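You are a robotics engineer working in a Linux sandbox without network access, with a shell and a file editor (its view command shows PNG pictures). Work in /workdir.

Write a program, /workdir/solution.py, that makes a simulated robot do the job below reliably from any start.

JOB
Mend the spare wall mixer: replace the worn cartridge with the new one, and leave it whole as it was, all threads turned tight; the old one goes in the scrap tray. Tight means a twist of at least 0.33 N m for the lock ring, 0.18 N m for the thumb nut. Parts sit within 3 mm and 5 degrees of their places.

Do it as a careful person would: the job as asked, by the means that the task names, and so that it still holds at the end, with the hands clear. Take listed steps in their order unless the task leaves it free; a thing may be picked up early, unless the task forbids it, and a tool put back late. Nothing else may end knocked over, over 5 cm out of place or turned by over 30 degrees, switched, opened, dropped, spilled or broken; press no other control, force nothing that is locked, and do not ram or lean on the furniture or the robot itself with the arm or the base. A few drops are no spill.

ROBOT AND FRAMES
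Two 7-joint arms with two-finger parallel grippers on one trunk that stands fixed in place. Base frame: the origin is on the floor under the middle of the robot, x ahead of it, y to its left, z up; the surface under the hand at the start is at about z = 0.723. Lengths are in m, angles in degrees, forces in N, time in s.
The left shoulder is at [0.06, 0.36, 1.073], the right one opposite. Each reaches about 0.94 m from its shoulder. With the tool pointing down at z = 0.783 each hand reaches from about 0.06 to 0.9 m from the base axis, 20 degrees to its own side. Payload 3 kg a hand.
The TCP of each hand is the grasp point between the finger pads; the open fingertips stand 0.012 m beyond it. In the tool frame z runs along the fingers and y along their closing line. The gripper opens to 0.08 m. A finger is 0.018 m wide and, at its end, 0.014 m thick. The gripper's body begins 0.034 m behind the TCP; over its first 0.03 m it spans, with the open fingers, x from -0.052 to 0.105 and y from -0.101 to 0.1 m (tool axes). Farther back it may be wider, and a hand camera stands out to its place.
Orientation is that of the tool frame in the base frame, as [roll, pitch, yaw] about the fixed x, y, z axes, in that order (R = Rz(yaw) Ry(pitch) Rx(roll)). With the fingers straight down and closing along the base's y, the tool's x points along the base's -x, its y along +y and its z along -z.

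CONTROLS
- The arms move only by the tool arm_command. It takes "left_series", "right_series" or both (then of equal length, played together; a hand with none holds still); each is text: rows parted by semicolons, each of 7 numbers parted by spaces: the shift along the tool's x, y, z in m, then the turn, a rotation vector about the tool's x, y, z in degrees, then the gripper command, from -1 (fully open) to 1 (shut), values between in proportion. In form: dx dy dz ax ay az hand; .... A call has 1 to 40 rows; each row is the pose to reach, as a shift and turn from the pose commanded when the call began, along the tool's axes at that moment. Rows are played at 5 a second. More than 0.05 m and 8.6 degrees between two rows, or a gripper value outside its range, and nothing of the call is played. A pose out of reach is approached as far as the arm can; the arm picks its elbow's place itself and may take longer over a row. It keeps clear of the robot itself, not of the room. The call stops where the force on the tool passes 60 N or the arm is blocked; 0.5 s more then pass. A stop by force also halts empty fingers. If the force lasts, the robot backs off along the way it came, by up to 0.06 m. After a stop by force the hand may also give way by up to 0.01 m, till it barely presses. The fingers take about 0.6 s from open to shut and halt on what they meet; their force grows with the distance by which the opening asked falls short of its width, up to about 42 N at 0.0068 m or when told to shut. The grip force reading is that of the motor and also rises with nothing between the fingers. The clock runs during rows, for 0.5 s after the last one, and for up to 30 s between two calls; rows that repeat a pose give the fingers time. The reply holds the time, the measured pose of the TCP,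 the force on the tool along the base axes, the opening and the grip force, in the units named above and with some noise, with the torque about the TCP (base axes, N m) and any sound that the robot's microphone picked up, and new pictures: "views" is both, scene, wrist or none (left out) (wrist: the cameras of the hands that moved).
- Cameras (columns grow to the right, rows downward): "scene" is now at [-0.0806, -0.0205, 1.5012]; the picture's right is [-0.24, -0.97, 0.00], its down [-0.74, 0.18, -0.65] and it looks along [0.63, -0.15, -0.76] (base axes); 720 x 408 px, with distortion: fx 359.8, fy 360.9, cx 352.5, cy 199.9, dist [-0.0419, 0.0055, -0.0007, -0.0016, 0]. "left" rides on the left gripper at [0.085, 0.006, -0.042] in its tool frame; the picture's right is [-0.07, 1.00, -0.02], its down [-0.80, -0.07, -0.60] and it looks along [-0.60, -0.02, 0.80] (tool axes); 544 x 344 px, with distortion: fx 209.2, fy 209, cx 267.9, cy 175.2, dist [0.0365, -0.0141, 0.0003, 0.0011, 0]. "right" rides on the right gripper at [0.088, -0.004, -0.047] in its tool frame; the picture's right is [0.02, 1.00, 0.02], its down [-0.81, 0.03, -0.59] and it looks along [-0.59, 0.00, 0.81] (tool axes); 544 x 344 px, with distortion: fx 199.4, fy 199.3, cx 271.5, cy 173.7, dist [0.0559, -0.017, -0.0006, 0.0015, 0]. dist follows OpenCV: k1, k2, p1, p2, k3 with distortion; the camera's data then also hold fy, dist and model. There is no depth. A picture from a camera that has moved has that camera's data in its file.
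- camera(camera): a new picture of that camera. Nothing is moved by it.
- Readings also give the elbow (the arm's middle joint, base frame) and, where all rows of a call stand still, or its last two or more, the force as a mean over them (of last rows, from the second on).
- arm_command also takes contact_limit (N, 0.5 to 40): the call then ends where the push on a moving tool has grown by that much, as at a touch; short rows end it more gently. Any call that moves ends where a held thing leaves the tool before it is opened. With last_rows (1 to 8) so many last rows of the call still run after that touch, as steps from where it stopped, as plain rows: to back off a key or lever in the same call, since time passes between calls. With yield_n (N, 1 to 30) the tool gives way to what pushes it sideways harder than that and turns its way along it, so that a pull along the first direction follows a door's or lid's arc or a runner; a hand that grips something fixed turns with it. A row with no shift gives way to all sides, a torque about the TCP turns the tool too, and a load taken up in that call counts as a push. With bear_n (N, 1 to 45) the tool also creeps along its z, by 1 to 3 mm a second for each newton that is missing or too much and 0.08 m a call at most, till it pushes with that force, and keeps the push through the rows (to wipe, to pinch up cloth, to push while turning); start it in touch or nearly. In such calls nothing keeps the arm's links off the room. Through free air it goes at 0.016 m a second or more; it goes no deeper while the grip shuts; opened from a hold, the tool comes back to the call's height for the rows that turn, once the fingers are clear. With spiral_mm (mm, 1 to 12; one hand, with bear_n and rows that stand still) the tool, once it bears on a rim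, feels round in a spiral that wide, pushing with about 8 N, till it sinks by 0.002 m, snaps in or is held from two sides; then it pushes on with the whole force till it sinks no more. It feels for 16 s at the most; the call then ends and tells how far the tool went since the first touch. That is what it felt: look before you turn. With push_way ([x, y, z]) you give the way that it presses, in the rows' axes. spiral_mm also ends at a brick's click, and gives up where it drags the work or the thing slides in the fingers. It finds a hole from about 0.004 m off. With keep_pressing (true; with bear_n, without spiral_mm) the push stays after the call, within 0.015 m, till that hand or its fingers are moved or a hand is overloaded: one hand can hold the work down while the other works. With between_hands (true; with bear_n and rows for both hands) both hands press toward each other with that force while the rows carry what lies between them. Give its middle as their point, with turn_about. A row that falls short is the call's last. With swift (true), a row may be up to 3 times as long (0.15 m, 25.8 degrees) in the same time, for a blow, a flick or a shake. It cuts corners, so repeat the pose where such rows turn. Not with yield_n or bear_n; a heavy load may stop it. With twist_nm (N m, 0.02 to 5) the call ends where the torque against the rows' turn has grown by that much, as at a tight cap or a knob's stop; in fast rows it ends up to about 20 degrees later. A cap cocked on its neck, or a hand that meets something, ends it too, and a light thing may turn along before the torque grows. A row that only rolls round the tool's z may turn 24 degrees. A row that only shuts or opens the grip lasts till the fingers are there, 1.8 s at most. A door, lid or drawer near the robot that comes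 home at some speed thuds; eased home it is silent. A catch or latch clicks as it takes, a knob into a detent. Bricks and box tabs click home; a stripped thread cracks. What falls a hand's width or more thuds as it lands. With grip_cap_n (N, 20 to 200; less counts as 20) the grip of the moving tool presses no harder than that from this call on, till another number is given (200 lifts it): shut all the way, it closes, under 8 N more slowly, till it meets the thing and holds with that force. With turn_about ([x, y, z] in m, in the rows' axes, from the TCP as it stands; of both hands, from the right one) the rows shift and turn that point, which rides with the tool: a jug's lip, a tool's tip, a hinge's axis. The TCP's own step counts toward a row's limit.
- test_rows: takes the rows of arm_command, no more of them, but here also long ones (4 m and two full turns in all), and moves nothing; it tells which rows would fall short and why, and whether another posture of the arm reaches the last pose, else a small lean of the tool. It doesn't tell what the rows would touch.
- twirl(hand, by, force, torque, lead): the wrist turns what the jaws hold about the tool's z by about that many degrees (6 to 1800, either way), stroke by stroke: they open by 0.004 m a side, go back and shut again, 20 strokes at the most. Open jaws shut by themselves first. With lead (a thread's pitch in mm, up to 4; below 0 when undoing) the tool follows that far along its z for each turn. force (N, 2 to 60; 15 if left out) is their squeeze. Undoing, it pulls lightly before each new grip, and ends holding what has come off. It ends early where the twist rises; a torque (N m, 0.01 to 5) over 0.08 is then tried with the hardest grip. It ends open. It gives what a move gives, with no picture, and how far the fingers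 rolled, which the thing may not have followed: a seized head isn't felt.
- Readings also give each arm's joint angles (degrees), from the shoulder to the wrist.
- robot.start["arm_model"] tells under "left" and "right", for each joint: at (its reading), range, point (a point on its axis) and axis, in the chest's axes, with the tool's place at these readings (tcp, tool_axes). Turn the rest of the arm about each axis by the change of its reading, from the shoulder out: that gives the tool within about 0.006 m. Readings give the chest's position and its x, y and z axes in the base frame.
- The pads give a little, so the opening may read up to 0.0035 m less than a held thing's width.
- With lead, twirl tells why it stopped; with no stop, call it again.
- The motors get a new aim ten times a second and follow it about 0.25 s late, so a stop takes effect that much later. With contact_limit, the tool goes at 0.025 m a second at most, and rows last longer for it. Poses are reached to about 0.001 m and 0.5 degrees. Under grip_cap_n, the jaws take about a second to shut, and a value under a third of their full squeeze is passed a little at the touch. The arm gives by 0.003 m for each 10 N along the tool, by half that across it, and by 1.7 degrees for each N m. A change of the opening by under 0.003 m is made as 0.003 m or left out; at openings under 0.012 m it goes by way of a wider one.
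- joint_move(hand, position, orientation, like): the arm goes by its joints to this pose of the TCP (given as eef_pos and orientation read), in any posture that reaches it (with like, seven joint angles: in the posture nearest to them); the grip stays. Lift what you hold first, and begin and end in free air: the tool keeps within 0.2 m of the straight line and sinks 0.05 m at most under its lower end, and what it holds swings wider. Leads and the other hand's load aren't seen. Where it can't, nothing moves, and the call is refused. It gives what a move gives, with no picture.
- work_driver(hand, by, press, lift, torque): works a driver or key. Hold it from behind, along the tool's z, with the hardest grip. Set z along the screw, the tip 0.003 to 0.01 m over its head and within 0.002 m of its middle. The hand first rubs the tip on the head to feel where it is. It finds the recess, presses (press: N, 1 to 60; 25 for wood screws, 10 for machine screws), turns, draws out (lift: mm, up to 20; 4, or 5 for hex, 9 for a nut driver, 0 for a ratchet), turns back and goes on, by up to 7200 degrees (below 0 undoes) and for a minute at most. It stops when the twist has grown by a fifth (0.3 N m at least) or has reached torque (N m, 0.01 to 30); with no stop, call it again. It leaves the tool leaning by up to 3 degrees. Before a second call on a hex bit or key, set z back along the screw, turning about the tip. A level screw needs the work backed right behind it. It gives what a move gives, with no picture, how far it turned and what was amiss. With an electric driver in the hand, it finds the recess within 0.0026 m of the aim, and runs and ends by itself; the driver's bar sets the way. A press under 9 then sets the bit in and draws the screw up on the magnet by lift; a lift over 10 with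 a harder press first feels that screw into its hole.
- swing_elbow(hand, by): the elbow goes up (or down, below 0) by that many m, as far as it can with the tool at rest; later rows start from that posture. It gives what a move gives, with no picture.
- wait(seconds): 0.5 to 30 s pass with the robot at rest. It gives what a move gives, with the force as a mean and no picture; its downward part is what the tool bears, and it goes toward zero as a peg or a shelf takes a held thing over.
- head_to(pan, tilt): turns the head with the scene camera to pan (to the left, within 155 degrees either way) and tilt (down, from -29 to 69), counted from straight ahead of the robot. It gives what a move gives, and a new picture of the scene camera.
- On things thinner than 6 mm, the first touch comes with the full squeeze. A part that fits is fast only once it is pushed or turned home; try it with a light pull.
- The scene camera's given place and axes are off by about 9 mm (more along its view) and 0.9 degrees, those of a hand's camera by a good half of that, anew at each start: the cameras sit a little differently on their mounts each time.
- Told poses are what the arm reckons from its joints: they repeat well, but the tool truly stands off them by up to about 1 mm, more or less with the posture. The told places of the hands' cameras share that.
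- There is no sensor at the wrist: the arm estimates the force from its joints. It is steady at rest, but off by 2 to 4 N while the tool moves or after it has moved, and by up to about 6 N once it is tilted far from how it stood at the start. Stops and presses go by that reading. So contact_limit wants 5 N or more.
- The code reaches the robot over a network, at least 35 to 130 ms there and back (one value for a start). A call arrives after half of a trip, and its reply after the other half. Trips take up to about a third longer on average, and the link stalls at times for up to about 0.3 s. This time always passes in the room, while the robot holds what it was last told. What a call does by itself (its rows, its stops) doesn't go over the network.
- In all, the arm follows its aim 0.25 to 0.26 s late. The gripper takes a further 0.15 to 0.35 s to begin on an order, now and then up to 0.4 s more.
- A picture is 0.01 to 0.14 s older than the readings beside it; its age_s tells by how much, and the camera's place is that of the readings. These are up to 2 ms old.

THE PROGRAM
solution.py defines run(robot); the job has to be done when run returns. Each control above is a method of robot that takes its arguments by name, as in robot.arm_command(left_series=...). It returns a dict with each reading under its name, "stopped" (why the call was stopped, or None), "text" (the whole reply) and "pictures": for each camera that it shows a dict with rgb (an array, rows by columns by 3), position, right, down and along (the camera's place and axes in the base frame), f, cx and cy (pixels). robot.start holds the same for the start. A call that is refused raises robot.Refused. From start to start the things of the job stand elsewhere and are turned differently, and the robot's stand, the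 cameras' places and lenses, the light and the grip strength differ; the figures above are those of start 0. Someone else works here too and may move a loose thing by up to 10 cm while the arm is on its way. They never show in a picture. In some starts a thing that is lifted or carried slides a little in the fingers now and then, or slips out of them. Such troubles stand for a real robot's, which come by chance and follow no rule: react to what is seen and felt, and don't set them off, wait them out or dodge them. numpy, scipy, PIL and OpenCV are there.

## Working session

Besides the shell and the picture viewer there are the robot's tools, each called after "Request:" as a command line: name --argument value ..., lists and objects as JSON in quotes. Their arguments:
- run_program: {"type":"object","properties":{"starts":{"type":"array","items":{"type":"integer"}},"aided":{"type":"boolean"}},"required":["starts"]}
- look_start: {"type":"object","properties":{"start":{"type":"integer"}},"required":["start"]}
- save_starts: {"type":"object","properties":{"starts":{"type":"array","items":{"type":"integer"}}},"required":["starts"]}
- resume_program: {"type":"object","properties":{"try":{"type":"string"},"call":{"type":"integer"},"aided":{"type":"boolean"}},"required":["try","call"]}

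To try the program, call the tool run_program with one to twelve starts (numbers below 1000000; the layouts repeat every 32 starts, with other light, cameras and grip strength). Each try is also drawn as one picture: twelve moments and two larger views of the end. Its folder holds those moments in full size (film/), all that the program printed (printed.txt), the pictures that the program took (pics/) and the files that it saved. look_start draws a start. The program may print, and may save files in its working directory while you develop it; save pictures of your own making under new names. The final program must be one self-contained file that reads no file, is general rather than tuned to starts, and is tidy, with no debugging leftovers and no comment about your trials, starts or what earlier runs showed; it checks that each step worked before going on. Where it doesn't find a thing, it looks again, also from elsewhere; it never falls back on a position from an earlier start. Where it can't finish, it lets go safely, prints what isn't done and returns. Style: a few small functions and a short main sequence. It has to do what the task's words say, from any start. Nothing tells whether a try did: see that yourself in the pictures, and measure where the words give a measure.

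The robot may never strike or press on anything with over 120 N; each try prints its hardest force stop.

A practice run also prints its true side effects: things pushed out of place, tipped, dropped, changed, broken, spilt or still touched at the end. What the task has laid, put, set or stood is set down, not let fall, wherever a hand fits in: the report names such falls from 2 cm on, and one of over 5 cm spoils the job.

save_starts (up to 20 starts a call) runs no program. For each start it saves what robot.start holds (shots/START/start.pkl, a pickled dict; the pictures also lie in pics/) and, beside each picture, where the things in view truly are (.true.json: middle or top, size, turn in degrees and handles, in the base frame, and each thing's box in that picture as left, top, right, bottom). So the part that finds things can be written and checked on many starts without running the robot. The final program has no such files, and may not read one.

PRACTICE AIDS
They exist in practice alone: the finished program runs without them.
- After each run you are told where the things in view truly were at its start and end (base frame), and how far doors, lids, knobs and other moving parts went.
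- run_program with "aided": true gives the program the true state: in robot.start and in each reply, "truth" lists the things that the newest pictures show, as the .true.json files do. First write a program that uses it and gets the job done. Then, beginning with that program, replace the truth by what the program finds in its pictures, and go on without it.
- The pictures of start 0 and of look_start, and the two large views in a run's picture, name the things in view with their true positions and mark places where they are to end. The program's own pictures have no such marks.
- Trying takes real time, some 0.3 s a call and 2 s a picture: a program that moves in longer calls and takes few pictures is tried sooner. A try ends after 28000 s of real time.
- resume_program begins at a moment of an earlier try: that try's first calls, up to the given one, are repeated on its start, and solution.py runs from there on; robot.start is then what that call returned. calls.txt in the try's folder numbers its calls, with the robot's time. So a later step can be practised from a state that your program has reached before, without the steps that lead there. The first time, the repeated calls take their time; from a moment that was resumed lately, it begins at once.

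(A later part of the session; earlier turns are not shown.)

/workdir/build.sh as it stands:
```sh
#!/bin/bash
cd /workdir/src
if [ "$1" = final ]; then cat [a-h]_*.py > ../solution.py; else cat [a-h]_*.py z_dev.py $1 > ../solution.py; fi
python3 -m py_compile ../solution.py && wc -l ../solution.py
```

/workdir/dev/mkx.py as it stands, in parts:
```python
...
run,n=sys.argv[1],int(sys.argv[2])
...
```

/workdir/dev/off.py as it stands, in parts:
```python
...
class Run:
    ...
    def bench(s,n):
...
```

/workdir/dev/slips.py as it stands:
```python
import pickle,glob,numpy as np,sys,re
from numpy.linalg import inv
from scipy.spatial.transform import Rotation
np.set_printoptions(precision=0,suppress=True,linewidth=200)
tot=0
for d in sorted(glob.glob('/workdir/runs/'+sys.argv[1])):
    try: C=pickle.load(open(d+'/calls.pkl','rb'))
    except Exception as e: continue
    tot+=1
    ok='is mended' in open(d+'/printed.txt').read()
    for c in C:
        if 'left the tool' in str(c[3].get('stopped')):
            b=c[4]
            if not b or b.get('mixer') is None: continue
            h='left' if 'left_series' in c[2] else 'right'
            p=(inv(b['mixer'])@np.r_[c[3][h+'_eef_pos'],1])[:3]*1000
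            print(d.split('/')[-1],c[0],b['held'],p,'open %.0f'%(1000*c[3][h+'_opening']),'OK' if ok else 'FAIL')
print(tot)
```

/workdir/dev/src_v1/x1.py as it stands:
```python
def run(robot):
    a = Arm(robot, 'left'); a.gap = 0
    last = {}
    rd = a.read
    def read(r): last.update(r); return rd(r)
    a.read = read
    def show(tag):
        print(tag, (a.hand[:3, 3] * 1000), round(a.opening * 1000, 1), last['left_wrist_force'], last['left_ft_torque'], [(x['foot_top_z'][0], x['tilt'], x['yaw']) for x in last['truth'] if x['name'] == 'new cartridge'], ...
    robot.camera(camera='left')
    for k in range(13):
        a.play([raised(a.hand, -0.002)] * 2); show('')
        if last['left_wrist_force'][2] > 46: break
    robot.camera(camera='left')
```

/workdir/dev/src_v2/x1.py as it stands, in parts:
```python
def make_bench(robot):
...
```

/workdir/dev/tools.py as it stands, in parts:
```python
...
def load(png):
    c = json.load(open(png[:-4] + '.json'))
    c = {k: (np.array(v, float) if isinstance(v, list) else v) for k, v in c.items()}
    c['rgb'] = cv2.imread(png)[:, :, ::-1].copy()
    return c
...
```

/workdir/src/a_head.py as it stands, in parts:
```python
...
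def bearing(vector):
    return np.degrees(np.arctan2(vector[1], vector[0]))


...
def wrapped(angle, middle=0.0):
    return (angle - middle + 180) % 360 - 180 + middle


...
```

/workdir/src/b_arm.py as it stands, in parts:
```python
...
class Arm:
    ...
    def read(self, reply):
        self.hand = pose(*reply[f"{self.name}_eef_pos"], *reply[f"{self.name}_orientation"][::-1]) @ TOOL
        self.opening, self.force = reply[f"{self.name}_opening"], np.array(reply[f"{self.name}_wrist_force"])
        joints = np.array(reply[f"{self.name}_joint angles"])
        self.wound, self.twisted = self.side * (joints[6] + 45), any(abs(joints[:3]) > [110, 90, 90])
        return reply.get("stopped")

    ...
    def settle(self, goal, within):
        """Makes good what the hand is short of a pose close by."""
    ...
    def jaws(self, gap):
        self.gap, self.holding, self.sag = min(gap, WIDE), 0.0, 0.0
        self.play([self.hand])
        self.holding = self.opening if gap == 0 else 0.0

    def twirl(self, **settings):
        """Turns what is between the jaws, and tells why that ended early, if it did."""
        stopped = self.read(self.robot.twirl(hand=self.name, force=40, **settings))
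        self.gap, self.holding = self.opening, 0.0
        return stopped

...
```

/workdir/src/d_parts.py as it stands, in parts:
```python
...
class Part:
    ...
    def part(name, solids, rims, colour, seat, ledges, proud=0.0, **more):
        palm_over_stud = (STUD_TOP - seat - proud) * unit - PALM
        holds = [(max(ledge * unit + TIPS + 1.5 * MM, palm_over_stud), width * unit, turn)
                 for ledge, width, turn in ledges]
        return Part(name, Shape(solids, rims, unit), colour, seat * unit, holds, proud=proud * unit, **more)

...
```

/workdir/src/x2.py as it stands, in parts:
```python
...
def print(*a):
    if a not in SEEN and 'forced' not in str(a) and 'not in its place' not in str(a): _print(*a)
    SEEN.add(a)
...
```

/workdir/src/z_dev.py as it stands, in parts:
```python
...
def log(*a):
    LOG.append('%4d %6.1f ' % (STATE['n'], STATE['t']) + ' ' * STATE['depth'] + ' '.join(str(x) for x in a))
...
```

```bash
cd /workdir; cat dev/mkx.py dev/x_drop.py; dev/lg 031_start19 | grep -E "twirl|fit |check|MEASURED (lock|thumb)" | tail -32 | cut -c1-260
```

```text
# mkx.py RUN N bodyfile -> src/x1.py : bench state as it was after call N
import pickle,sys,numpy as np
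run,n=sys.argv[1],int(sys.argv[2])
C={c[0]:c for c in pickle.load(open(f'/workdir/runs/{run}/calls.pkl','rb'))}
def armof(c): return c[2].get('hand') or c[2].get('camera') or ('left' if 'left_series' in c[2] else 'right' if 'right_series' in c[2] else None)
b=C[n+1][4]; mounts={}
for k in sorted(C):
    if armof(C[k]) and C[k][4]['mount'] is not None: mounts[armof(C[k])]=C[k][4]['mount'].tolist()
L=lambda a: None if a is None else a.tolist()
open('/workdir/src/x1.py','w').write(f'''
def make_bench(robot):
    A = lambda a: None if a is None else np.array(a)
    bench = Bench(robot); bench.mixer, bench.unit, bench.tray, bench.grip = A({L(b['mixer'])}), {float(b['unit'])}, A({L(b['tray'])}), A({L(b['grip'])})
    bench.arms.sort(key=lambda arm: norm(bench.mixer[:3, 3] - arm.shoulder))
    for arm in bench.arms:
        arm.mount = A({mounts}.get(arm.name)); arm.gap = arm.opening
        if arm.name == {armof(C[n+1])!r}: bench.arm = arm
    bench.parts = make_parts(bench.unit)
    for p in bench.parts:
        p.pose = A({ {k:L(v) for k,v in b['poses'].items()} }[p.name]); p.trace = placed(bench.mixer, [-0.1, 0, 0])
        if p.name == {b['held']!r}: bench.held, bench.arm.gap, bench.arm.holding = p, 0, bench.arm.opening
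    return bench
'''+open(sys.argv[3]).read())
def upset(bench, part, turn):
    locate(bench, part)
    place = free_places(bench, part, bench.arms[:1], 0.1)[0]
    pick_up(bench, part, *choose_grip(bench, part, turned_round(place)))
    arm = bench.arm
    bench.carry(raised(place, 0.06))
    arm.move(raised(arm.hand, 0.05) @ turn)
    arm.jaws(arm.opening + 0.012); bench.robot.wait(seconds=2)
    free_hand(bench)
def right(bench, part):
    for _ in range(7):
        locate(bench, part)
        if part.upright: return
        tip_over(bench, part)
def _run(robot):
    bench = make_bench(robot)
    for k, turn in TESTS:
        part = bench.parts[k]
        try:
            upset(bench, part, turn)
            persist(right, bench, part)
        except Trouble as e: print('FAILED', part.name, e)
 57 111.5 . twirl {'force': 40, 'by': -360, 'torque': 0.9} z 143.8 open 35.7 F [0.0, -0.2, 1.0] -360.0 
 65 166.2 . twirl {'force': 40, 'by': -720, 'torque': 0.9} z 144.6 open 35.3 F [-0.1, -1.3, 0.9] -720.0 
 73 197.9 . twirl {'force': 40, 'by': -360, 'torque': 0.9} z 143.6 open 35.7 F [1.4, -0.6, -0.7] -360.0 
 102 249.1 measure -> MEASURED thumb nut [-200.2 79.7 -0. 14.5 0. 0. ] tilt 0 TRUE@102 [-201.3 79.4 1. ] yaw 168 tilt 0 
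 187 415.9 measure -> MEASURED lock ring [-1. -0.2 73.8 -0. 1. -0.1] tilt 1 TRUE@187 [-1. 0. 76.] yaw -33 tilt 0 
 198 449.9 . twirl {'force': 40, 'by': -360, 'torque': 0.9} z 104.4 open 63.5 F [2.4, -0.8, 2.4] -360.0 
 206 505.8 . twirl {'force': 40, 'by': -720, 'torque': 0.9} z 105.8 open 63.5 F [0.8, -2.0, 1.6] -720.0 
 228 552.2 measure -> MEASURED lock ring [-161.9 -220.8 -0.5 14.5 0. 0. ] tilt 0 TRUE@228 [-162.9 -220.5 1. ] yaw -28 tilt 0 
 309 691.5 fit new cartridge
 330 747.8 !! fit (forced)
 336 755.6 fit new cartridge
 389 832.3 fit lock ring
 398 852.1 measure -> MEASURED lock ring [-161.8 -220.9 -0.4 14.5 0. 0. ] tilt 0 TRUE@398 [-162.8 -220.4 1.1] yaw -28 tilt 0 
 423 910.5 . twirl {'force': 40, 'by': 240, 'lead': 1.5, 'torque': 0.5} z 103.9 open 63.5 F [-0.4, -0.6, 1.2] 240.0 
 426 931.8 . twirl {'force': 40, 'by': 240, 'lead': 1.5, 'torque': 0.5} z 103.6 open 63.5 F [1.3, -1.6, 1.9] 240.0 
 429 953.4 . twirl {'force': 40, 'by': 240, 'lead': 1.5, 'torque': 0.5} z 104.1 open 63.5 F [0.9, -1.1, 1.9] 240.0 
 433 976.3 . twirl {'force': 40, 'by': 240, 'lead': 1.5, 'torque': 0.5} z 103.9 open 63.5 F [0.1, -1.6, 1.0] 240.0 
 437 998.5 . twirl {'force': 40, 'by': 240, 'lead': 1.5, 'torque': 0.5} z 104.2 open 63.1 F [1.0, -1.3, 1.8] 240.0 
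 439 1013.4 . twirl {'force': 40, 'by': 240, 'lead': 1.5, 'torque': 0.5} z 105.2 open 63.5 F [2.0, -0.9, 1.6] 1.0 the twist at the wrist rose to the torque asked for
 452 1033.5 measure -> MEASURED lock ring [-0.2 -0.5 72.3 0. 0.6 -0.7] tilt 1 TRUE@452 [-0.9 0.3 74.1] yaw -155 tilt 0 
 452 1033.5 fit cover sleeve
 491 1105.4 fit lever
 591 1314.8 fit thumb nut
 606 1347.1 measure -> MEASURED thumb nut [-199.7 80.3 -0. 14.5 0. 0. ] tilt 0 TRUE@606 [-200.7 79.5 0.9] yaw 168 tilt 0 
 628 1395.9 . twirl {'force': 40, 'by': 240, 'lead': 1.0, 'torque': 0.3} z 143.0 open 35.3 F [2.3, -1.2, 1.3] 240.0 
 630 1416.1 . twirl {'force': 40, 'by': 240, 'lead': 1.0, 'torque': 0.3} z 142.7 open 36.1 F [2.4, -1.8, 1.5] 240.0 
 632 1436.0 . twirl {'force': 40, 'by': 240, 'lead': 1.0, 'torque': 0.3} z 142.9 open 35.3 F [2.6, -1.1, 1.0] 240.0 
 636 1457.6 . twirl {'force': 40, 'by': 240, 'lead': 1.0, 'torque': 0.3} z 143.3 open 35.3 F [3.0, -1.2, 2.9] 240.0 
 638 1477.6 . twirl {'force': 40, 'by': 240, 'lead': 1.0, 'torque': 0.3} z 143.4 open 36.1 F [2.0, -2.4, 2.4] 240.0 
 642 1499.3 . twirl {'force': 40, 'by': 240, 'lead': 1.0, 'torque': 0.3} z 143.0 open 35.0 F [1.1, -1.7, 1.5] 240.0 
 645 1515.5 . twirl {'force': 40, 'by': 240, 'lead': 1.0, 'torque': 0.3} z 143.7 open 36.1 F [1.2, -1.3, 0.8] 8.0 the twist at the wrist rose to the torque asked for
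 658 1535.2 measure -> MEASURED thumb nut [0.2 -0. 124.5 0. 0.2 0. ] tilt 0 TRUE@658 [-0.5 0.2 125.7] yaw 154 tilt 0 
```

```bash
cd /workdir; cat > src/x3.py <<'EOF'

_tighten = tighten
def tighten(bench, part):
    _tighten(bench, part)
    arm = bench.arm
    start = arm.hand
    arm.jaws(0)
    t0 = bench.robot.wait(seconds=0.5)[arm.name + '_ft_torque'][2]
    y0, out = bearing(arm.hand[:, 0]), []
    for k in range(14):
        r = bench.robot.arm_command(**{arm.name + '_series': '0 0 0 0 0 %f 1; 0 0 0 0 0 %f 1' % ((-0.5, -0.5) if k < 8 else (-2, -4))})
        arm.read(r)
        out.append('%.1f:%.2f' % (wrapped(bearing(arm.hand[:, 0]) - y0), r[arm.name + '_ft_torque'][2] - t0))
    log('BREAKAWAY', part.name, 'rest %.2f' % t0, *out)
    arm.jaws(arm.opening + PLAY / 2)
    arm.settle(start, 0.4 * MM)
    arm.twirl(by=240, lead=part.thread[0], torque=part.thread[1])
EOF
./build.sh x3.py
```

```text
1450 ../solution.py
```

Request:
run_program --starts '[4,6,12,14,16,21]' --aided true

```text
start 4: the program ran to its end; ended at 1543 s after 705 calls; force stops 0; side effects: none; picture: runs/032_start4/film.png
truly, at the start (base frame, m): new cartridge middle [0.544, -0.114, 0.764], turned -6.0 degrees; cover sleeve middle [0.66, 0.028, 0.818], turned -101.0 degrees; mixer lever middle [0.624, 0.036, 0.848], turned -101.0 degrees; thumb nut middle [0.66, 0.028, 0.868], turned -101.0 degrees; scrap top [0.678, -0.175, 0.728], turned 2.0 degrees; scrap tray middle [0.678, -0.175, 0.738], turned 2.0 degrees
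truly, at the end (base frame, m): cover sleeve middle [0.659, 0.028, 0.818], turned -101.0 degrees; mixer lever middle [0.624, 0.035, 0.848], turned -100.0 degrees; thumb nut middle [0.66, 0.028, 0.868], turned 62.0 degrees; worn cartridge middle [0.673, -0.175, 0.768], turned -103.0 degrees; scrap top [0.678, -0.175, 0.728], turned 2.0 degrees
Setback: the part slipped out of the fingers.
The mixer is mended, and the worn cartridge is in the scrap tray.
calls 705 time 1542.7 cpu 109

start 6: the program ran to its end; ended at 1525 s after 698 calls; force stops 0; side effects: none; picture: runs/032_start6/film.png
truly, at the start (base frame, m): new cartridge middle [0.531, -0.08, 0.764], turned -36.0 degrees; cover sleeve middle [0.651, 0.119, 0.819], turned -85.0 degrees; mixer lever middle [0.614, 0.116, 0.849], turned -85.0 degrees; thumb nut middle [0.651, 0.119, 0.87], turned 78.0 degrees; scrap top [0.728, -0.156, 0.728], turned 176.0 degrees; scrap tray middle [0.728, -0.156, 0.737], turned 176.0 degrees
truly, at the end (base frame, m): cover sleeve middle [0.652, 0.119, 0.819], turned -84.0 degrees; mixer lever middle [0.615, 0.115, 0.849], turned -83.0 degrees; thumb nut middle [0.651, 0.119, 0.869], turned 50.0 degrees; worn cartridge middle [0.722, -0.156, 0.768], turned -92.0 degrees; scrap top [0.728, -0.156, 0.728], turned 176.0 degrees
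Setback: the part slipped out of the fingers.
Setback: the part slipped out of the fingers.
The mixer is mended, and the worn cartridge is in the scrap tray.
calls 698 time 1525.3 cpu 76

start 12: the program ran to its end; ended at 1407 s after 621 calls; force stops 0; side effects: none; picture: runs/032_start12/film.png
truly, at the start (base frame, m): new cartridge middle [0.491, 0.239, 0.75], turned 11.0 degrees; cover sleeve middle [0.669, 0.349, 0.805], turned -76.0 degrees; mixer lever middle [0.633, 0.34, 0.834], turned -76.0 degrees; thumb nut middle [0.669, 0.349, 0.854], turned -76.0 degrees; scrap top [0.736, 0.099, 0.714], turned -74.0 degrees; scrap tray middle [0.736, 0.099, 0.724], turned -74.0 degrees
truly, at the end (base frame, m): cover sleeve middle [0.67, 0.349, 0.804], turned -76.0 degrees; mixer lever middle [0.634, 0.338, 0.834], turned -74.0 degrees; thumb nut middle [0.669, 0.349, 0.854], turned 38.0 degrees; worn cartridge middle [0.732, 0.099, 0.754], turned -73.0 degrees; scrap top [0.737, 0.098, 0.714], turned -74.0 degrees
The mixer is mended, and the worn cartridge is in the scrap tray.
calls 621 time 1407.3 cpu 73

start 14: the program ran to its end; ended at 1500 s after 671 calls; force stops 0; side effects: none; picture: runs/032_start14/film.png
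truly, at the start (base frame, m): new cartridge middle [0.71, -0.13, 0.76], turned -47.0 degrees; cover sleeve middle [0.721, 0.106, 0.815], turned -87.0 degrees; mixer lever middle [0.684, 0.103, 0.845], turned -87.0 degrees; thumb nut middle [0.721, 0.106, 0.865], turned -87.0 degrees; scrap top [0.737, -0.222, 0.724], turned -86.0 degrees; scrap tray middle [0.737, -0.222, 0.733], turned -86.0 degrees
truly, at the end (base frame, m): cover sleeve middle [0.721, 0.105, 0.815], turned -87.0 degrees; mixer lever middle [0.685, 0.102, 0.845], turned -84.0 degrees; thumb nut middle [0.721, 0.106, 0.865], turned -7.0 degrees; worn cartridge middle [0.733, -0.225, 0.764], turned -86.0 degrees; scrap top [0.737, -0.222, 0.724], turned -86.0 degrees
The mixer is mended, and the worn cartridge is in the scrap tray.
calls 671 time 1500.3 cpu 70

start 16: the program ran to its end; ended at 1187 s after 549 calls; force stops 0; side effects: none; picture: runs/032_start16/film.png
truly, at the start (base frame, m): new cartridge middle [0.644, -0.005, 0.752], turned -106.0 degrees; cover sleeve middle [0.687, 0.232, 0.802], turned -77.0 degrees; mixer lever middle [0.653, 0.224, 0.828], turned -77.0 degrees; thumb nut middle [0.687, 0.232, 0.849], turned -94.0 degrees; scrap top [0.752, 0.02, 0.719], turned -9.0 degrees; scrap tray middle [0.752, 0.02, 0.728], turned -9.0 degrees
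truly, at the end (base frame, m): cover sleeve middle [0.686, 0.232, 0.802], turned -76.0 degrees; mixer lever middle [0.654, 0.223, 0.829], turned -75.0 degrees; thumb nut middle [0.687, 0.232, 0.848], turned 93.0 degrees; worn cartridge middle [0.748, 0.019, 0.756], turned -84.0 degrees; scrap top [0.753, 0.02, 0.719], turned -9.0 degrees
The mixer is mended, and the worn cartridge is in the scrap tray.
calls 549 time 1186.5 cpu 64

start 21: the program ran to its end; ended at 1494 s after 647 calls; force stops 0; side effects: none; picture: runs/032_start21/film.png
truly, at the start (base frame, m): new cartridge middle [0.709, -0.032, 0.755], turned 44.0 degrees; cover sleeve middle [0.708, 0.144, 0.812], turned -83.0 degrees; mixer lever middle [0.67, 0.14, 0.842], turned -83.0 degrees; thumb nut middle [0.708, 0.144, 0.863], turned -83.0 degrees; scrap top [0.739, -0.19, 0.718], turned -102.0 degrees; scrap tray middle [0.739, -0.19, 0.728], turned -102.0 degrees
truly, at the end (base frame, m): cover sleeve middle [0.708, 0.144, 0.811], turned -83.0 degrees; mixer lever middle [0.671, 0.138, 0.842], turned -81.0 degrees; thumb nut middle [0.708, 0.144, 0.863], turned 93.0 degrees; worn cartridge middle [0.73, -0.189, 0.759], turned -102.0 degrees; scrap top [0.739, -0.19, 0.718], turned -102.0 degrees
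The mixer is mended, and the worn cartridge is in the scrap tray.
calls 647 time 1493.7 cpu 76
```

```bash
cd /workdir; for r in runs/032_*; do echo == $r; grep -B1 -A1 BREAKAWAY $r/log.txt | sed -e "s/  */ /g; s/{'hand.*} z/ z/; s/F \[.*\]//" | cut -c1-230 | grep -v '^--'; done; python3 dev/slips.py '032*'
```

```text
== runs/032_start12
 398 931.7 . wait {'seconds': 0.5} z 369.7 open 80.0  
 412 945.5 BREAKAWAY lock ring rest 0.38 0.4:-0.23 0.8:-0.24 1.1:-0.55 1.7:-0.63 2.0:-0.47 2.6:-0.47 2.9:-0.36 3.6:-0.58 7.0:-0.57 11.5:-0.58 16.0:-0.38 19.8:-0.34 24.0:-0.31 27.8:-0.32
 417 962.5 . twirl  z 113.4 open 67.8  21.0 the twist at the wrist rose to the torque asked for
 572 1314.7 . wait {'seconds': 0.5} z 369.6 open 80.0  
 586 1328.2 BREAKAWAY thumb nut rest 0.11 0.1:-0.16 0.3:-0.05 1.0:-0.37 1.6:-0.22 2.2:-0.05 2.4:-0.29 3.1:-0.17 3.4:-0.29 7.5:-0.15 11.6:-0.17 15.9:-0.02 19.7:-0.07 23.9:-0.01 27.7:-0.09
 589 1345.2 . twirl  z 153.5 open 39.0  37.0 the twist at the wrist rose to the torque asked for
== runs/032_start14
 447 1026.4 . wait {'seconds': 0.5} z 362.0 open 79.6  
 461 1041.1 BREAKAWAY lock ring rest -0.08 0.2:-0.02 0.5:-0.17 1.0:-0.14 1.4:-0.09 2.1:0.00 2.5:-0.07 3.0:-0.20 3.4:-0.22 7.6:0.35 11.6:0.06 15.7:0.23 19.7:0.03 23.7:-0.05 27.9:0.04
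 464 1057.0 . twirl  z 114.0 open 67.9  21.0 the twist at the wrist rose to the torque asked for
 607 1382.4 . wait {'seconds': 0.5} z 361.8 open 79.6  
 621 1397.0 BREAKAWAY thumb nut rest -0.07 0.1:-0.17 0.7:-0.09 0.9:-0.02 1.5:-0.31 2.1:-0.13 2.7:-0.08 3.3:-0.24 3.5:0.17 7.4:-0.16 11.7:-0.13 16.0:0.14 20.0:0.05 24.0:0.17 28.1:0.12
 626 1414.0 . twirl  z 154.1 open 39.0  11.0 the twist at the wrist rose to the torque asked for
== runs/032_start16
 341 760.3 . wait {'seconds': 0.5} z 365.4 open 79.9  
 355 773.6 BREAKAWAY lock ring rest 0.14 0.3:-0.06 0.7:-0.23 1.1:-0.31 1.5:-0.29 2.1:-0.29 2.5:-0.27 2.9:-0.33 3.4:-0.25 7.1:-0.46 11.3:-0.34 16.0:-0.19 19.7:-0.23 23.6:-0.08 27.8:-0.19
 358 789.9 . twirl  z 102.5 open 63.2  21.0 the twist at the wrist rose to the torque asked for
 500 1096.7 . wait {'seconds': 0.5} z 365.4 open 79.9  
 514 1109.9 BREAKAWAY thumb nut rest 0.18 0.4:-0.30 0.8:-0.27 1.2:-0.28 1.7:-0.28 2.1:-0.33 2.5:-0.36 3.0:-0.33 3.5:-0.23 7.6:-0.26 11.4:-0.36 15.6:-0.47 19.4:-0.46 24.0:-0.24 28.0:-0.16
 517 1126.5 . twirl  z 141.4 open 36.0  27.0 the twist at the wrist rose to the torque asked for
== runs/032_start21
 427 1006.2 . wait {'seconds': 0.5} z 365.4 open 80.0  
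 441 1020.6 BREAKAWAY lock ring rest -0.28 0.3:-0.16 0.6:-0.04 0.9:0.07 1.5:0.04 1.9:-0.13 2.5:-0.22 2.9:0.15 3.4:-0.05 7.2:-0.16 11.8:-0.01 16.0:0.21 20.0:0.27 23.7:0.18 27.7:0.12
 445 1037.3 . twirl  z 117.2 open 70.2  21.0 the twist at the wrist rose to the torque asked for
 589 1380.4 . wait {'seconds': 0.5} z 365.5 open 80.0  
 603 1395.0 BREAKAWAY thumb nut rest -0.12 0.1:-0.20 0.5:-0.41 0.9:-0.41 1.4:-0.40 1.8:-0.43 2.3:-0.39 2.7:-0.45 3.2:-0.44 7.3:-0.37 11.5:-0.21 15.9:-0.18 19.7:-0.15 24.0:-0.07 28.1:0.04
 606 1413.2 . twirl  z 157.4 open 40.6  41.0 the twist at the wrist rose to the torque asked for
== runs/032_start4
 480 1067.4 . wait {'seconds': 0.5} z 357.0 open 79.9  
 494 1080.8 BREAKAWAY lock ring rest -0.03 0.2:-0.22 0.6:-0.20 0.9:-0.23 1.6:-0.37 2.1:-0.25 2.4:-0.19 3.1:-0.30 3.6:-0.20 7.5:-0.13 11.8:-0.14 15.9:0.00 19.8:-0.15 24.0:-0.17 27.7:0.00
 499 1098.5 . twirl  z 113.8 open 68.8  21.0 the twist at the wrist rose to the torque asked for
 645 1435.9 . wait {'seconds': 0.5} z 356.6 open 79.9  
 659 1449.2 BREAKAWAY thumb nut rest 0.04 0.2:-0.66 0.6:-0.40 1.3:0.21 1.7:0.02 2.2:0.11 2.9:-0.57 3.3:-0.47 3.7:-0.52 7.4:-0.24 11.8:-0.07 15.9:-0.13 19.9:-0.27 24.0:-0.10 28.0:-0.09
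 664 1465.7 . twirl  z 152.9 open 38.9  11.0 the twist at the wrist rose to the torque asked for
== runs/032_start6
 471 1041.0 . wait {'seconds': 0.5} z 356.6 open 79.9  
 485 1054.9 BREAKAWAY lock ring rest 0.04 0.1:-0.09 0.4:-0.25 1.0:-0.34 1.3:-0.40 1.9:-0.24 2.6:-0.04 2.9:-0.14 3.3:-0.09 7.8:-0.10 11.9:-0.15 15.6:-0.03 19.7:-0.05 23.9:-0.09 28.0:-0.07
 490 1074.8 . twirl  z 116.0 open 69.2  31.0 the twist at the wrist rose to the torque asked for
 638 1410.4 . wait {'seconds': 0.5} z 356.9 open 79.9  
 652 1424.4 BREAKAWAY thumb nut rest 0.12 0.4:-0.62 0.9:-0.56 1.3:-0.51 2.0:-0.15 2.5:-0.58 2.8:-0.07 3.4:-0.03 4.0:0.03 7.8:-0.39 12.0:0.09 16.2:-0.08 19.9:0.03 23.8:-0.12 28.2:-0.09
 657 1441.9 . twirl  z 153.9 open 38.9  21.0 the twist at the wrist rose to the torque asked for
032_start4 110 lever [-84. 127.  83.] open 0 OK
032_start6 192 lock ring [-113.   18.   44.] open 24 OK
032_start6 312 lock ring [-132.  123.   44.] open 36 OK
6
```

```bash
cd /workdir; cat > dev/x_torque.py <<'EOF'
def _run(robot):
    bench = make_bench(robot); arm = bench.arm; part = bench.parts[K]
    start = arm.hand
    def yaw():
        arm.settle(start, 0.4 * MM)
        r = robot.camera(camera=arm.name)
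        d = {t['name']: t for t in r['truth']}
        return [(n[:6], d[n]['yaw'], d[n].get('centre')) for n in (part.name, 'mixer lever' if K == 0 else 'new cartridge') if n in d]
    log('YAW start', yaw())
    for series in SERIES:
        arm.twirl(by=-50, torque=1.5); log('YAW undone', yaw())
        for tq in series:
            arm.twirl(by=120, lead=part.thread[0], torque=tq); log('YAW', tq, yaw())
EOF
cp dev/x_torque.py dev/x_t1.py; echo "K=3; SERIES=[(0.1,0.2,0.33,0.5,0.65,0.8),(0.5,0.5),(0.5,0.5),(0.33,0.33),(0.8,1.0,1.3,1.6,2.0)]" >> dev/x_t1.py
dev/lg 032_start14 440 447 | cut -c1-150;  dev/lg 032_start14 600 607 | cut -c1-150
python3 dev/mkx.py 032_start14 445 dev/x_t1.py; ./build.sh x1.py
```

```text
 440 1001.1 . twirl {'force': 40, 'by': 240, 'lead': 1.5, 'torque': 0.5} z 113.6 open 67.9 F [-0.4, 0.1, -1.1] 240.0 
 445 1023.5 . twirl {'force': 40, 'by': 240, 'lead': 1.5, 'torque': 0.5} z 114.1 open 67.9 F [0.8, 1.4, -0.5] 11.0 the twist at the wrist rose to the 
 447 1026.4 . wait {'seconds': 0.5} z 362.0 open 79.6 F [-0.2, 1.5, -0.9] 
 600 1353.7 . twirl {'force': 40, 'by': 240, 'lead': 1.0, 'torque': 0.3} z 153.8 open 39.0 F [-0.1, 0.5, -0.9] 240.0 
 605 1380.0 . twirl {'force': 40, 'by': 240, 'lead': 1.0, 'torque': 0.3} z 154.3 open 39.0 F [0.0, 0.8, -0.7] 140.0 the twist at the wrist rose to the
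 607 1382.4 . wait {'seconds': 0.5} z 361.8 open 79.6 F [-0.1, 0.7, -0.2] 
1460 ../solution.py
```

Request:
resume_program --try "032_start14" --call 445 --aided true

```text
start 14: the program ran to its end; ended at 1333 s after 96 calls; force stops 0; side effects: the hand isn't clear of mx ring; picture: runs/033_start14/film.png
truly, at the start (base frame, m): new cartridge middle [0.71, -0.13, 0.76], turned -47.0 degrees; cover sleeve middle [0.721, 0.106, 0.815], turned -87.0 degrees; mixer lever middle [0.684, 0.103, 0.845], turned -87.0 degrees; thumb nut middle [0.721, 0.106, 0.865], turned -87.0 degrees; scrap top [0.737, -0.222, 0.724], turned -86.0 degrees; scrap tray middle [0.737, -0.222, 0.733], turned -86.0 degrees
truly, at the end (base frame, m): new cartridge middle [0.72, 0.106, 0.827], turned -91.0 degrees; cover sleeve middle [0.524, 0.058, 0.737], turned -87.0 degrees; mixer lever middle [0.61, 0.339, 0.731], turned -86.0 degrees; lock ring middle [0.721, 0.106, 0.813], turned 2.0 degrees; thumb nut middle [0.518, 0.175, 0.729], turned -86.0 degrees; worn cartridge middle [0.733, -0.225, 0.764], turned -86.0 degrees; scrap top [0.737, -0.222, 0.724], turned -86.0 degrees; leaflet middle [1.026, 0.153, 0.845], turned -70.0 degrees; scrap tray middle [0.737, -0.222, 0.733], turned -86.0 degrees
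calls 96 time 1332.5 cpu 1
```

```bash
cd /workdir; W=220 dev/lg 033_start14 | sed -e "s/'force': 40, //; s/open [0-9.]* F \[[^]]*\]//; s/the twist at the wrist //" | cut -d' ' -f4-
```

```text
YAW start [('lock r', 16.0, [0.721, 0.106, 0.813]), ('new ca', -86.0, [0.72, 0.106, 0.827])]
. twirl {'by': -50, 'torque': 1.5} z 114.5  -50.0 
YAW undone [('lock r', 66.0, [0.721, 0.106, 0.814]), ('new ca', -86.0, [0.72, 0.106, 0.827])]
. twirl {'by': 120, 'lead': 1.5, 'torque': 0.1} z 114.4  41.0 rose to the torque asked for
YAW 0.1 [('lock r', 23.0, [0.721, 0.106, 0.813]), ('new ca', -86.0, [0.72, 0.106, 0.827])]
. twirl {'by': 120, 'lead': 1.5, 'torque': 0.2} z 114.3  1.0 rose to the torque asked for
YAW 0.2 [('lock r', 15.0, [0.721, 0.106, 0.813]), ('new ca', -86.0, [0.72, 0.106, 0.827])]
. twirl {'by': 120, 'lead': 1.5, 'torque': 0.33} z 114.2  1.0 rose to the torque asked for
YAW 0.33 [('lock r', 14.0, [0.721, 0.106, 0.813]), ('new ca', -85.0, [0.72, 0.106, 0.827])]
. twirl {'by': 120, 'lead': 1.5, 'torque': 0.5} z 114.3  1.0 rose to the torque asked for
YAW 0.5 [('lock r', 13.0, [0.721, 0.106, 0.813]), ('new ca', -86.0, [0.72, 0.106, 0.827])]
. twirl {'by': 120, 'lead': 1.5, 'torque': 0.65} z 114.2  1.0 rose to the torque asked for
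YAW 0.65 [('lock r', 12.0, [0.721, 0.106, 0.813]), ('new ca', -86.0, [0.72, 0.106, 0.827])]
. twirl {'by': 120, 'lead': 1.5, 'torque': 0.8} z 114.4  1.0 rose to the torque asked for
YAW 0.8 [('lock r', 11.0, [0.721, 0.106, 0.813]), ('new ca', -87.0, [0.72, 0.106, 0.827])]
. twirl {'by': -50, 'torque': 1.5} z 114.3  -50.0 
YAW undone [('lock r', 37.0, [0.721, 0.106, 0.813]), ('new ca', -85.0, [0.72, 0.106, 0.827])]
. twirl {'by': 120, 'lead': 1.5, 'torque': 0.5} z 114.2  20.0 rose to the torque asked for
YAW 0.5 [('lock r', 16.0, [0.721, 0.106, 0.813]), ('new ca', -84.0, [0.72, 0.106, 0.827])]
. twirl {'by': 120, 'lead': 1.5, 'torque': 0.5} z 113.7  1.0 rose to the torque asked for
YAW 0.5 [('lock r', 13.0, [0.721, 0.106, 0.813]), ('new ca', -84.0, [0.72, 0.106, 0.827])]
. twirl {'by': -50, 'torque': 1.5} z 114.9  -50.0 
YAW undone [('lock r', 64.0, [0.721, 0.106, 0.814]), ('new ca', -84.0, [0.72, 0.106, 0.827])]
. twirl {'by': 120, 'lead': 1.5, 'torque': 0.5} z 112.7  41.0 rose to the torque asked for
YAW 0.5 [('lock r', 20.0, [0.721, 0.106, 0.813]), ('new ca', -84.0, [0.72, 0.106, 0.827])]
. twirl {'by': 120, 'lead': 1.5, 'torque': 0.5} z 114.8  1.0 rose to the torque asked for
YAW 0.5 [('lock r', 13.0, [0.721, 0.106, 0.813]), ('new ca', -84.0, [0.72, 0.106, 0.827])]
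. twirl {'by': -50, 'torque': 1.5} z 114.0  -50.0 
YAW undone [('lock r', 63.0, [0.721, 0.106, 0.814]), ('new ca', -84.0, [0.72, 0.106, 0.827])]
. twirl {'by': 120, 'lead': 1.5, 'torque': 0.33} z 113.7  41.0 rose to the torque asked for
YAW 0.33 [('lock r', 23.0, [0.721, 0.106, 0.813]), ('new ca', -84.0, [0.72, 0.106, 0.827])]
. twirl {'by': 120, 'lead': 1.5, 'torque': 0.33} z 114.5  1.0 rose to the torque asked for
YAW 0.33 [('lock r', 15.0, [0.721, 0.106, 0.813]), ('new ca', -84.0, [0.72, 0.106, 0.827])]
. twirl {'by': -50, 'torque': 1.5} z 114.8  -50.0 
YAW undone [('lock r', 66.0, [0.721, 0.106, 0.814]), ('new ca', -83.0, [0.72, 0.106, 0.827])]
. twirl {'by': 120, 'lead': 1.5, 'torque': 0.8} z 114.1  120.0 
YAW 0.8 [('lock r', 9.0, [0.721, 0.106, 0.813]), ('new ca', -85.0, [0.72, 0.106, 0.827])]
. twirl {'by': 120, 'lead': 1.5, 'torque': 1.0} z 114.5  120.0 
YAW 1.0 [('lock r', 6.0, [0.721, 0.106, 0.813]), ('new ca', -88.0, [0.72, 0.106, 0.827])]
. twirl {'by': 120, 'lead': 1.5, 'torque': 1.3} z 114.3  120.0 
YAW 1.3 [('lock r', 5.0, [0.721, 0.106, 0.813]), ('new ca', -89.0, [0.72, 0.106, 0.827])]
. twirl {'by': 120, 'lead': 1.5, 'torque': 1.6} z 114.4  120.0 
YAW 1.6 [('lock r', 3.0, [0.721, 0.106, 0.813]), ('new ca', -90.0, [0.72, 0.106, 0.827])]
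. twirl {'by': 120, 'lead': 1.5, 'torque': 2.0} z 114.6  120.0 
YAW 2.0 [('lock r', 2.0, [0.721, 0.106, 0.813]), ('new ca', -91.0, [0.72, 0.106, 0.827])]
END thumb nut seat 135.5 TRUE@96 [-198.5 81.2 0.1] yaw 1 tilt 0
END lever seat 113.5 TRUE@96 [-97.1 239.5 0.1] yaw 1 tilt 0
END cover sleeve seat 77.2 TRUE@96 [-199.4 -36. 0.1] yaw -0 tilt 0
END lock ring seat 80.2 TRUE@96 [0.1 0.4 79.1] yaw 89 tilt 0
END worn cartridge seat 67.6 TRUE@96 [-7.3 -330.7 4.1] yaw 1 tilt 0
END new cartridge seat 67.6 TRUE@96 [-0.9 0.5 67.1] yaw -4 tilt 0
```

```bash
cd /workdir; cp dev/x_torque.py dev/x_t1.py; echo "K=0; SERIES=[(0.09,0.12,0.18,0.24,0.3,0.36),(0.3,0.3,0.3),(0.3,0.3,0.3),(0.18,0.18),(0.3,0.3,0.4,0.5,0.7,1.0)]" >> dev/x_t1.py
python3 dev/mkx.py 032_start14 605 dev/x_t1.py; ./build.sh x1.py
```

```text
1460 ../solution.py
```

Request:
resume_program --try "032_start14" --call 605 --aided true

```text
start 14: the program ran to its end; ended at 1735 s after 108 calls; force stops 0; side effects: the hand isn't clear of mx nut; picture: runs/034_start14/film.png
truly, at the start (base frame, m): new cartridge middle [0.71, -0.13, 0.76], turned -47.0 degrees; cover sleeve middle [0.721, 0.106, 0.815], turned -87.0 degrees; mixer lever middle [0.684, 0.103, 0.845], turned -87.0 degrees; thumb nut middle [0.721, 0.106, 0.865], turned -87.0 degrees; scrap top [0.737, -0.222, 0.724], turned -86.0 degrees; scrap tray middle [0.737, -0.222, 0.733], turned -86.0 degrees
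truly, at the end (base frame, m): cover sleeve middle [0.721, 0.105, 0.815], turned -87.0 degrees; mixer lever middle [0.685, 0.102, 0.845], turned -84.0 degrees; thumb nut middle [0.721, 0.106, 0.865], turned -25.0 degrees; worn cartridge middle [0.733, -0.225, 0.764], turned -86.0 degrees; scrap top [0.737, -0.222, 0.724], turned -86.0 degrees; leaflet middle [1.026, 0.153, 0.845], turned -70.0 degrees; scrap tray middle [0.737, -0.222, 0.733], turned -86.0 degrees
calls 108 time 1734.7 cpu 1
```

```bash
cd /workdir; W=220 dev/lg 034_start14 | sed -e "s/'force': 40, //; s/open [0-9.]* F \[[^]]*\]//; s/the twist at the wrist //; s/, \[0[^]]*\]//g" | cut -d' ' -f4- | grep -v END
```

```text
YAW start [('thumb ', -13.0), ('mixer ', -84.0)]
. twirl {'by': -50, 'torque': 1.5} z 154.3  -50.0 
YAW undone [('thumb ', 37.0), ('mixer ', -84.0)]
. twirl {'by': 120, 'lead': 1.0, 'torque': 0.09} z 154.0  22.0 rose to the torque asked for
YAW 0.09 [('thumb ', 3.0), ('mixer ', -84.0)]
. twirl {'by': 120, 'lead': 1.0, 'torque': 0.12} z 153.8  2.0 rose to the torque asked for
YAW 0.12 [('thumb ', 0.0), ('mixer ', -84.0)]
. twirl {'by': 120, 'lead': 1.0, 'torque': 0.18} z 154.5  1.0 rose to the torque asked for
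YAW 0.18 [('thumb ', -14.0), ('mixer ', -84.0)]
. twirl {'by': 120, 'lead': 1.0, 'torque': 0.24} z 154.1  0.0 rose to the torque asked for
YAW 0.24 [('thumb ', -12.0), ('mixer ', -84.0)]
. twirl {'by': 120, 'lead': 1.0, 'torque': 0.3} z 154.1  1.0 rose to the torque asked for
YAW 0.3 [('thumb ', -12.0), ('mixer ', -84.0)]
. twirl {'by': 120, 'lead': 1.0, 'torque': 0.36} z 154.2  1.0 rose to the torque asked for
YAW 0.36 [('thumb ', -14.0), ('mixer ', -84.0)]
. twirl {'by': -50, 'torque': 1.5} z 154.3  -50.0 
YAW undone [('thumb ', 36.0), ('mixer ', -84.0)]
. twirl {'by': 120, 'lead': 1.0, 'torque': 0.3} z 153.8  41.0 rose to the torque asked for
YAW 0.3 [('thumb ', -12.0), ('mixer ', -84.0)]
. twirl {'by': 120, 'lead': 1.0, 'torque': 0.3} z 154.5  1.0 rose to the torque asked for
YAW 0.3 [('thumb ', -14.0), ('mixer ', -84.0)]
. twirl {'by': 120, 'lead': 1.0, 'torque': 0.3} z 154.1  1.0 rose to the torque asked for
YAW 0.3 [('thumb ', -13.0), ('mixer ', -84.0)]
. twirl {'by': -50, 'torque': 1.5} z 153.8  -50.0 
YAW undone [('thumb ', 37.0), ('mixer ', -84.0)]
. twirl {'by': 120, 'lead': 1.0, 'torque': 0.3} z 154.3  41.0 rose to the torque asked for
YAW 0.3 [('thumb ', -13.0), ('mixer ', -84.0)]
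. twirl {'by': 120, 'lead': 1.0, 'torque': 0.3} z 155.3  1.0 rose to the torque asked for
YAW 0.3 [('thumb ', -14.0), ('mixer ', -84.0)]
. twirl {'by': 120, 'lead': 1.0, 'torque': 0.3} z 154.0  1.0 rose to the torque asked for
YAW 0.3 [('thumb ', -15.0), ('mixer ', -84.0)]
. twirl {'by': -50, 'torque': 1.5} z 153.9  -50.0 
YAW undone [('thumb ', 35.0), ('mixer ', -84.0)]
. twirl {'by': 120, 'lead': 1.0, 'torque': 0.18} z 154.7  32.0 rose to the torque asked for
YAW 0.18 [('thumb ', -8.0), ('mixer ', -84.0)]
. twirl {'by': 120, 'lead': 1.0, 'torque': 0.18} z 154.4  0.0 rose to the torque asked for
YAW 0.18 [('thumb ', -11.0), ('mixer ', -84.0)]
. twirl {'by': -50, 'torque': 1.5} z 154.1  -50.0 
YAW undone [('thumb ', 39.0), ('mixer ', -84.0)]
. twirl {'by': 120, 'lead': 1.0, 'torque': 0.3} z 154.3  41.0 rose to the torque asked for
YAW 0.3 [('thumb ', -13.0), ('mixer ', -84.0)]
. twirl {'by': 120, 'lead': 1.0, 'torque': 0.3} z 154.2  0.0 rose to the torque asked for
YAW 0.3 [('thumb ', -12.0), ('mixer ', -84.0)]
. twirl {'by': 120, 'lead': 1.0, 'torque': 0.4} z 154.2  1.0 rose to the torque asked for
YAW 0.4 [('thumb ', -13.0), ('mixer ', -84.0)]
. twirl {'by': 120, 'lead': 1.0, 'torque': 0.5} z 154.1  41.0 rose to the torque asked for
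YAW 0.5 [('thumb ', -21.0), ('mixer ', -84.0)]
. twirl {'by': 120, 'lead': 1.0, 'torque': 0.7} z 154.6  120.0 
YAW 0.7 [('thumb ', -24.0), ('mixer ', -84.0)]
. twirl {'by': 120, 'lead': 1.0, 'torque': 1.0} z 154.5  120.0 
YAW 1.0 [('thumb ', -25.0), ('mixer ', -84.0)]
```

```bash
cd /workdir; cat > dev/bturn.py <<'EOF'
import pickle,glob,numpy as np,sys
for d in sorted(glob.glob('/workdir/runs/'+sys.argv[1])):
    try: C=pickle.load(open(d+'/calls.pkl','rb'))
    except Exception as e: continue
    out=[]; last=None; phase=0; seen={}
    for c in C:
        b=c[4]
        if not b or b.get('mixer') is None: continue
        if c[1]=='twirl':
            ring=c[3][c[2]['hand']+'_opening']>0.05
            phase={(False,False):1,(True,False):2,(True,True):3,(False,True):4}[ring,c[2]['by']>0]
        for t in c[3].get('truth') or []:
            if 'cartridge' in t['name'] and np.hypot(*(np.array(t['centre'][:2])-b['mixer'][:2,3]))<0.006 and t['centre'][2]-b['mixer'][2,3]<0.115 or (t['name']=='mixer lever' and phase in(0,4)):
                seen[phase,t['name'][:3]]=t['yaw']
    if seen:
        y0=list(seen.values())[0]
        print(d.split('/')[-1],' '.join('%d%s:%d'%(*k,v-y0) for k,v in list(seen.items())[1:]))
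EOF
python3 dev/bturn.py '02[67]*'; python3 dev/bturn.py '03[012]*'
```

```text
026_start10 1wor:0 2wor:1 2new:1 3new:1
026_start12 1wor:0 2wor:0 2new:-1 3new:-1
026_start14 1wor:0 2wor:0 2new:0 3new:0 4new:0 4mix:0
026_start16 1wor:0 2wor:-1 2new:0 3new:0 4new:0 4mix:-1
026_start17 1wor:0 2wor:0 2new:0 3new:-1 4new:-1 4mix:-2
026_start2 1wor:0 2wor:0 2new:0 3new:0 4new:0 4mix:0
026_start20 0wor:0 1wor:0 2wor:0 2new:0 3new:-1 4new:-1 4mix:-1
026_start21 1wor:0 2wor:0 2new:0 3new:-1
026_start4 1wor:0 2wor:0
026_start5 1wor:0 2wor:0 2new:0 3new:0
026_start6 1wor:0 2wor:0 2new:0 3new:0
026_start9 1wor:0 2wor:-2 2new:0 3new:0 4new:0 4mix:-1
027_start10 1wor:1 2wor:1 2new:1 3new:1 4new:1 4mix:1
027_start12 1wor:0 2wor:-2 2new:0 3new:-1 4new:-1 4mix:-2
027_start21 1wor:0 2wor:0 2new:0 3new:-1 4new:-1 4mix:-1
027_start25 0wor:0 1wor:0 2wor:-1 2new:1 3new:1 4new:1 4mix:0
027_start27 1wor:0 2wor:0 2new:1 3new:1 4new:1 4mix:0
027_start28 1wor:0 2wor:0 2new:0 3new:0 4new:0 4mix:-1
027_start29 1wor:0 2wor:0 2new:0 3new:0 4new:0 4mix:-2
027_start31 1wor:0 2wor:0 2new:0 3new:-1 4new:-1 4mix:-1
027_start4 1wor:0 2wor:-1 2new:0 3new:0 4new:0 4mix:-2
027_start5 1wor:0 2wor:0 2new:-1 3new:-1 4new:-1 4mix:-2
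027_start6 1wor:0 2wor:0
027_start9 1wor:0 2wor:0 2new:0 3new:0 4new:0 4mix:-1
030_start0 1wor:0 2wor:0
030_start1 1wor:0 2wor:0 2new:1 3new:1 4new:1 4mix:1
030_start11 1wor:0 2wor:0 2new:0 3new:0 4new:0 4mix:-1
030_start15 1wor:0 2wor:0 2new:0 3new:0 4new:0 4mix:-1
030_start17 1wor:0 2wor:-1
030_start19 1wor:0 2wor:0
030_start2 1wor:0 2wor:2 2new:0 3new:-1 4new:-1 4mix:-1
030_start22 1wor:0
030_start24 1wor:0 2wor:0
030_start3 1wor:0 2wor:0 2new:0 3new:0 4new:0 4mix:0
031_start0 1wor:0
031_start17 1wor:0
031_start19 1wor:0 2wor:1 2new:0 3new:0 4new:0 4mix:-1
031_start22 1wor:0 2wor:-2 2new:-1 3new:-1 4new:-1 4mix:-1
031_start24 1wor:0 2wor:0 2new:0 3new:1 4new:1 4mix:-1
031_start5 1wor:0 2wor:0 2new:0 3new:0 4new:0 4mix:-1
032_start12 1wor:0 2wor:0 2new:0 3new:3 4new:3 4mix:2
032_start14 1wor:0 2wor:0 2new:0 3new:4 4new:4 4mix:3
032_start16 1wor:0 2wor:0 2new:0 3new:3 4new:3 4mix:2
032_start21 1wor:0 2wor:0 2new:0 3new:3 4new:3 4mix:2
032_start4 1wor:0 2wor:-1 2new:0 3new:2 4new:2 4mix:1
032_start6 1wor:1 2wor:0 2new:1 3new:2 4new:2 4mix:2
```

```bash
cd /workdir; ls runs/033_start14/pics | grep png | tr '\n' ' '; python3 - <<'EOF'
import cv2,glob,numpy as np
f=sorted(glob.glob('/workdir/runs/033_start14/pics/*left.png'))
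a,b=cv2.imread(f[-6]),cv2.imread(f[-1])
g=lambda i:cv2.cvtColor(i,cv2.COLOR_BGR2GRAY)
cv2.imwrite('/workdir/dev/m1.png',cv2.resize(np.dstack([g(a),g(a),g(b)]),None,fx=2,fy=2))
EOF
```

```text
495_left.png 500_left.png 503_left.png 507_left.png 510_left.png 515_left.png 520_left.png 524_left.png 529_left.png 534_left.png 539_left.png 544_left.png 550_left.png 555_left.png 559_left.png 562_left.png 565_left.png 571_left.png 576_left.png 579_left.png 582_left.png 587_left.png 593_left.png 594_scene.png 
```

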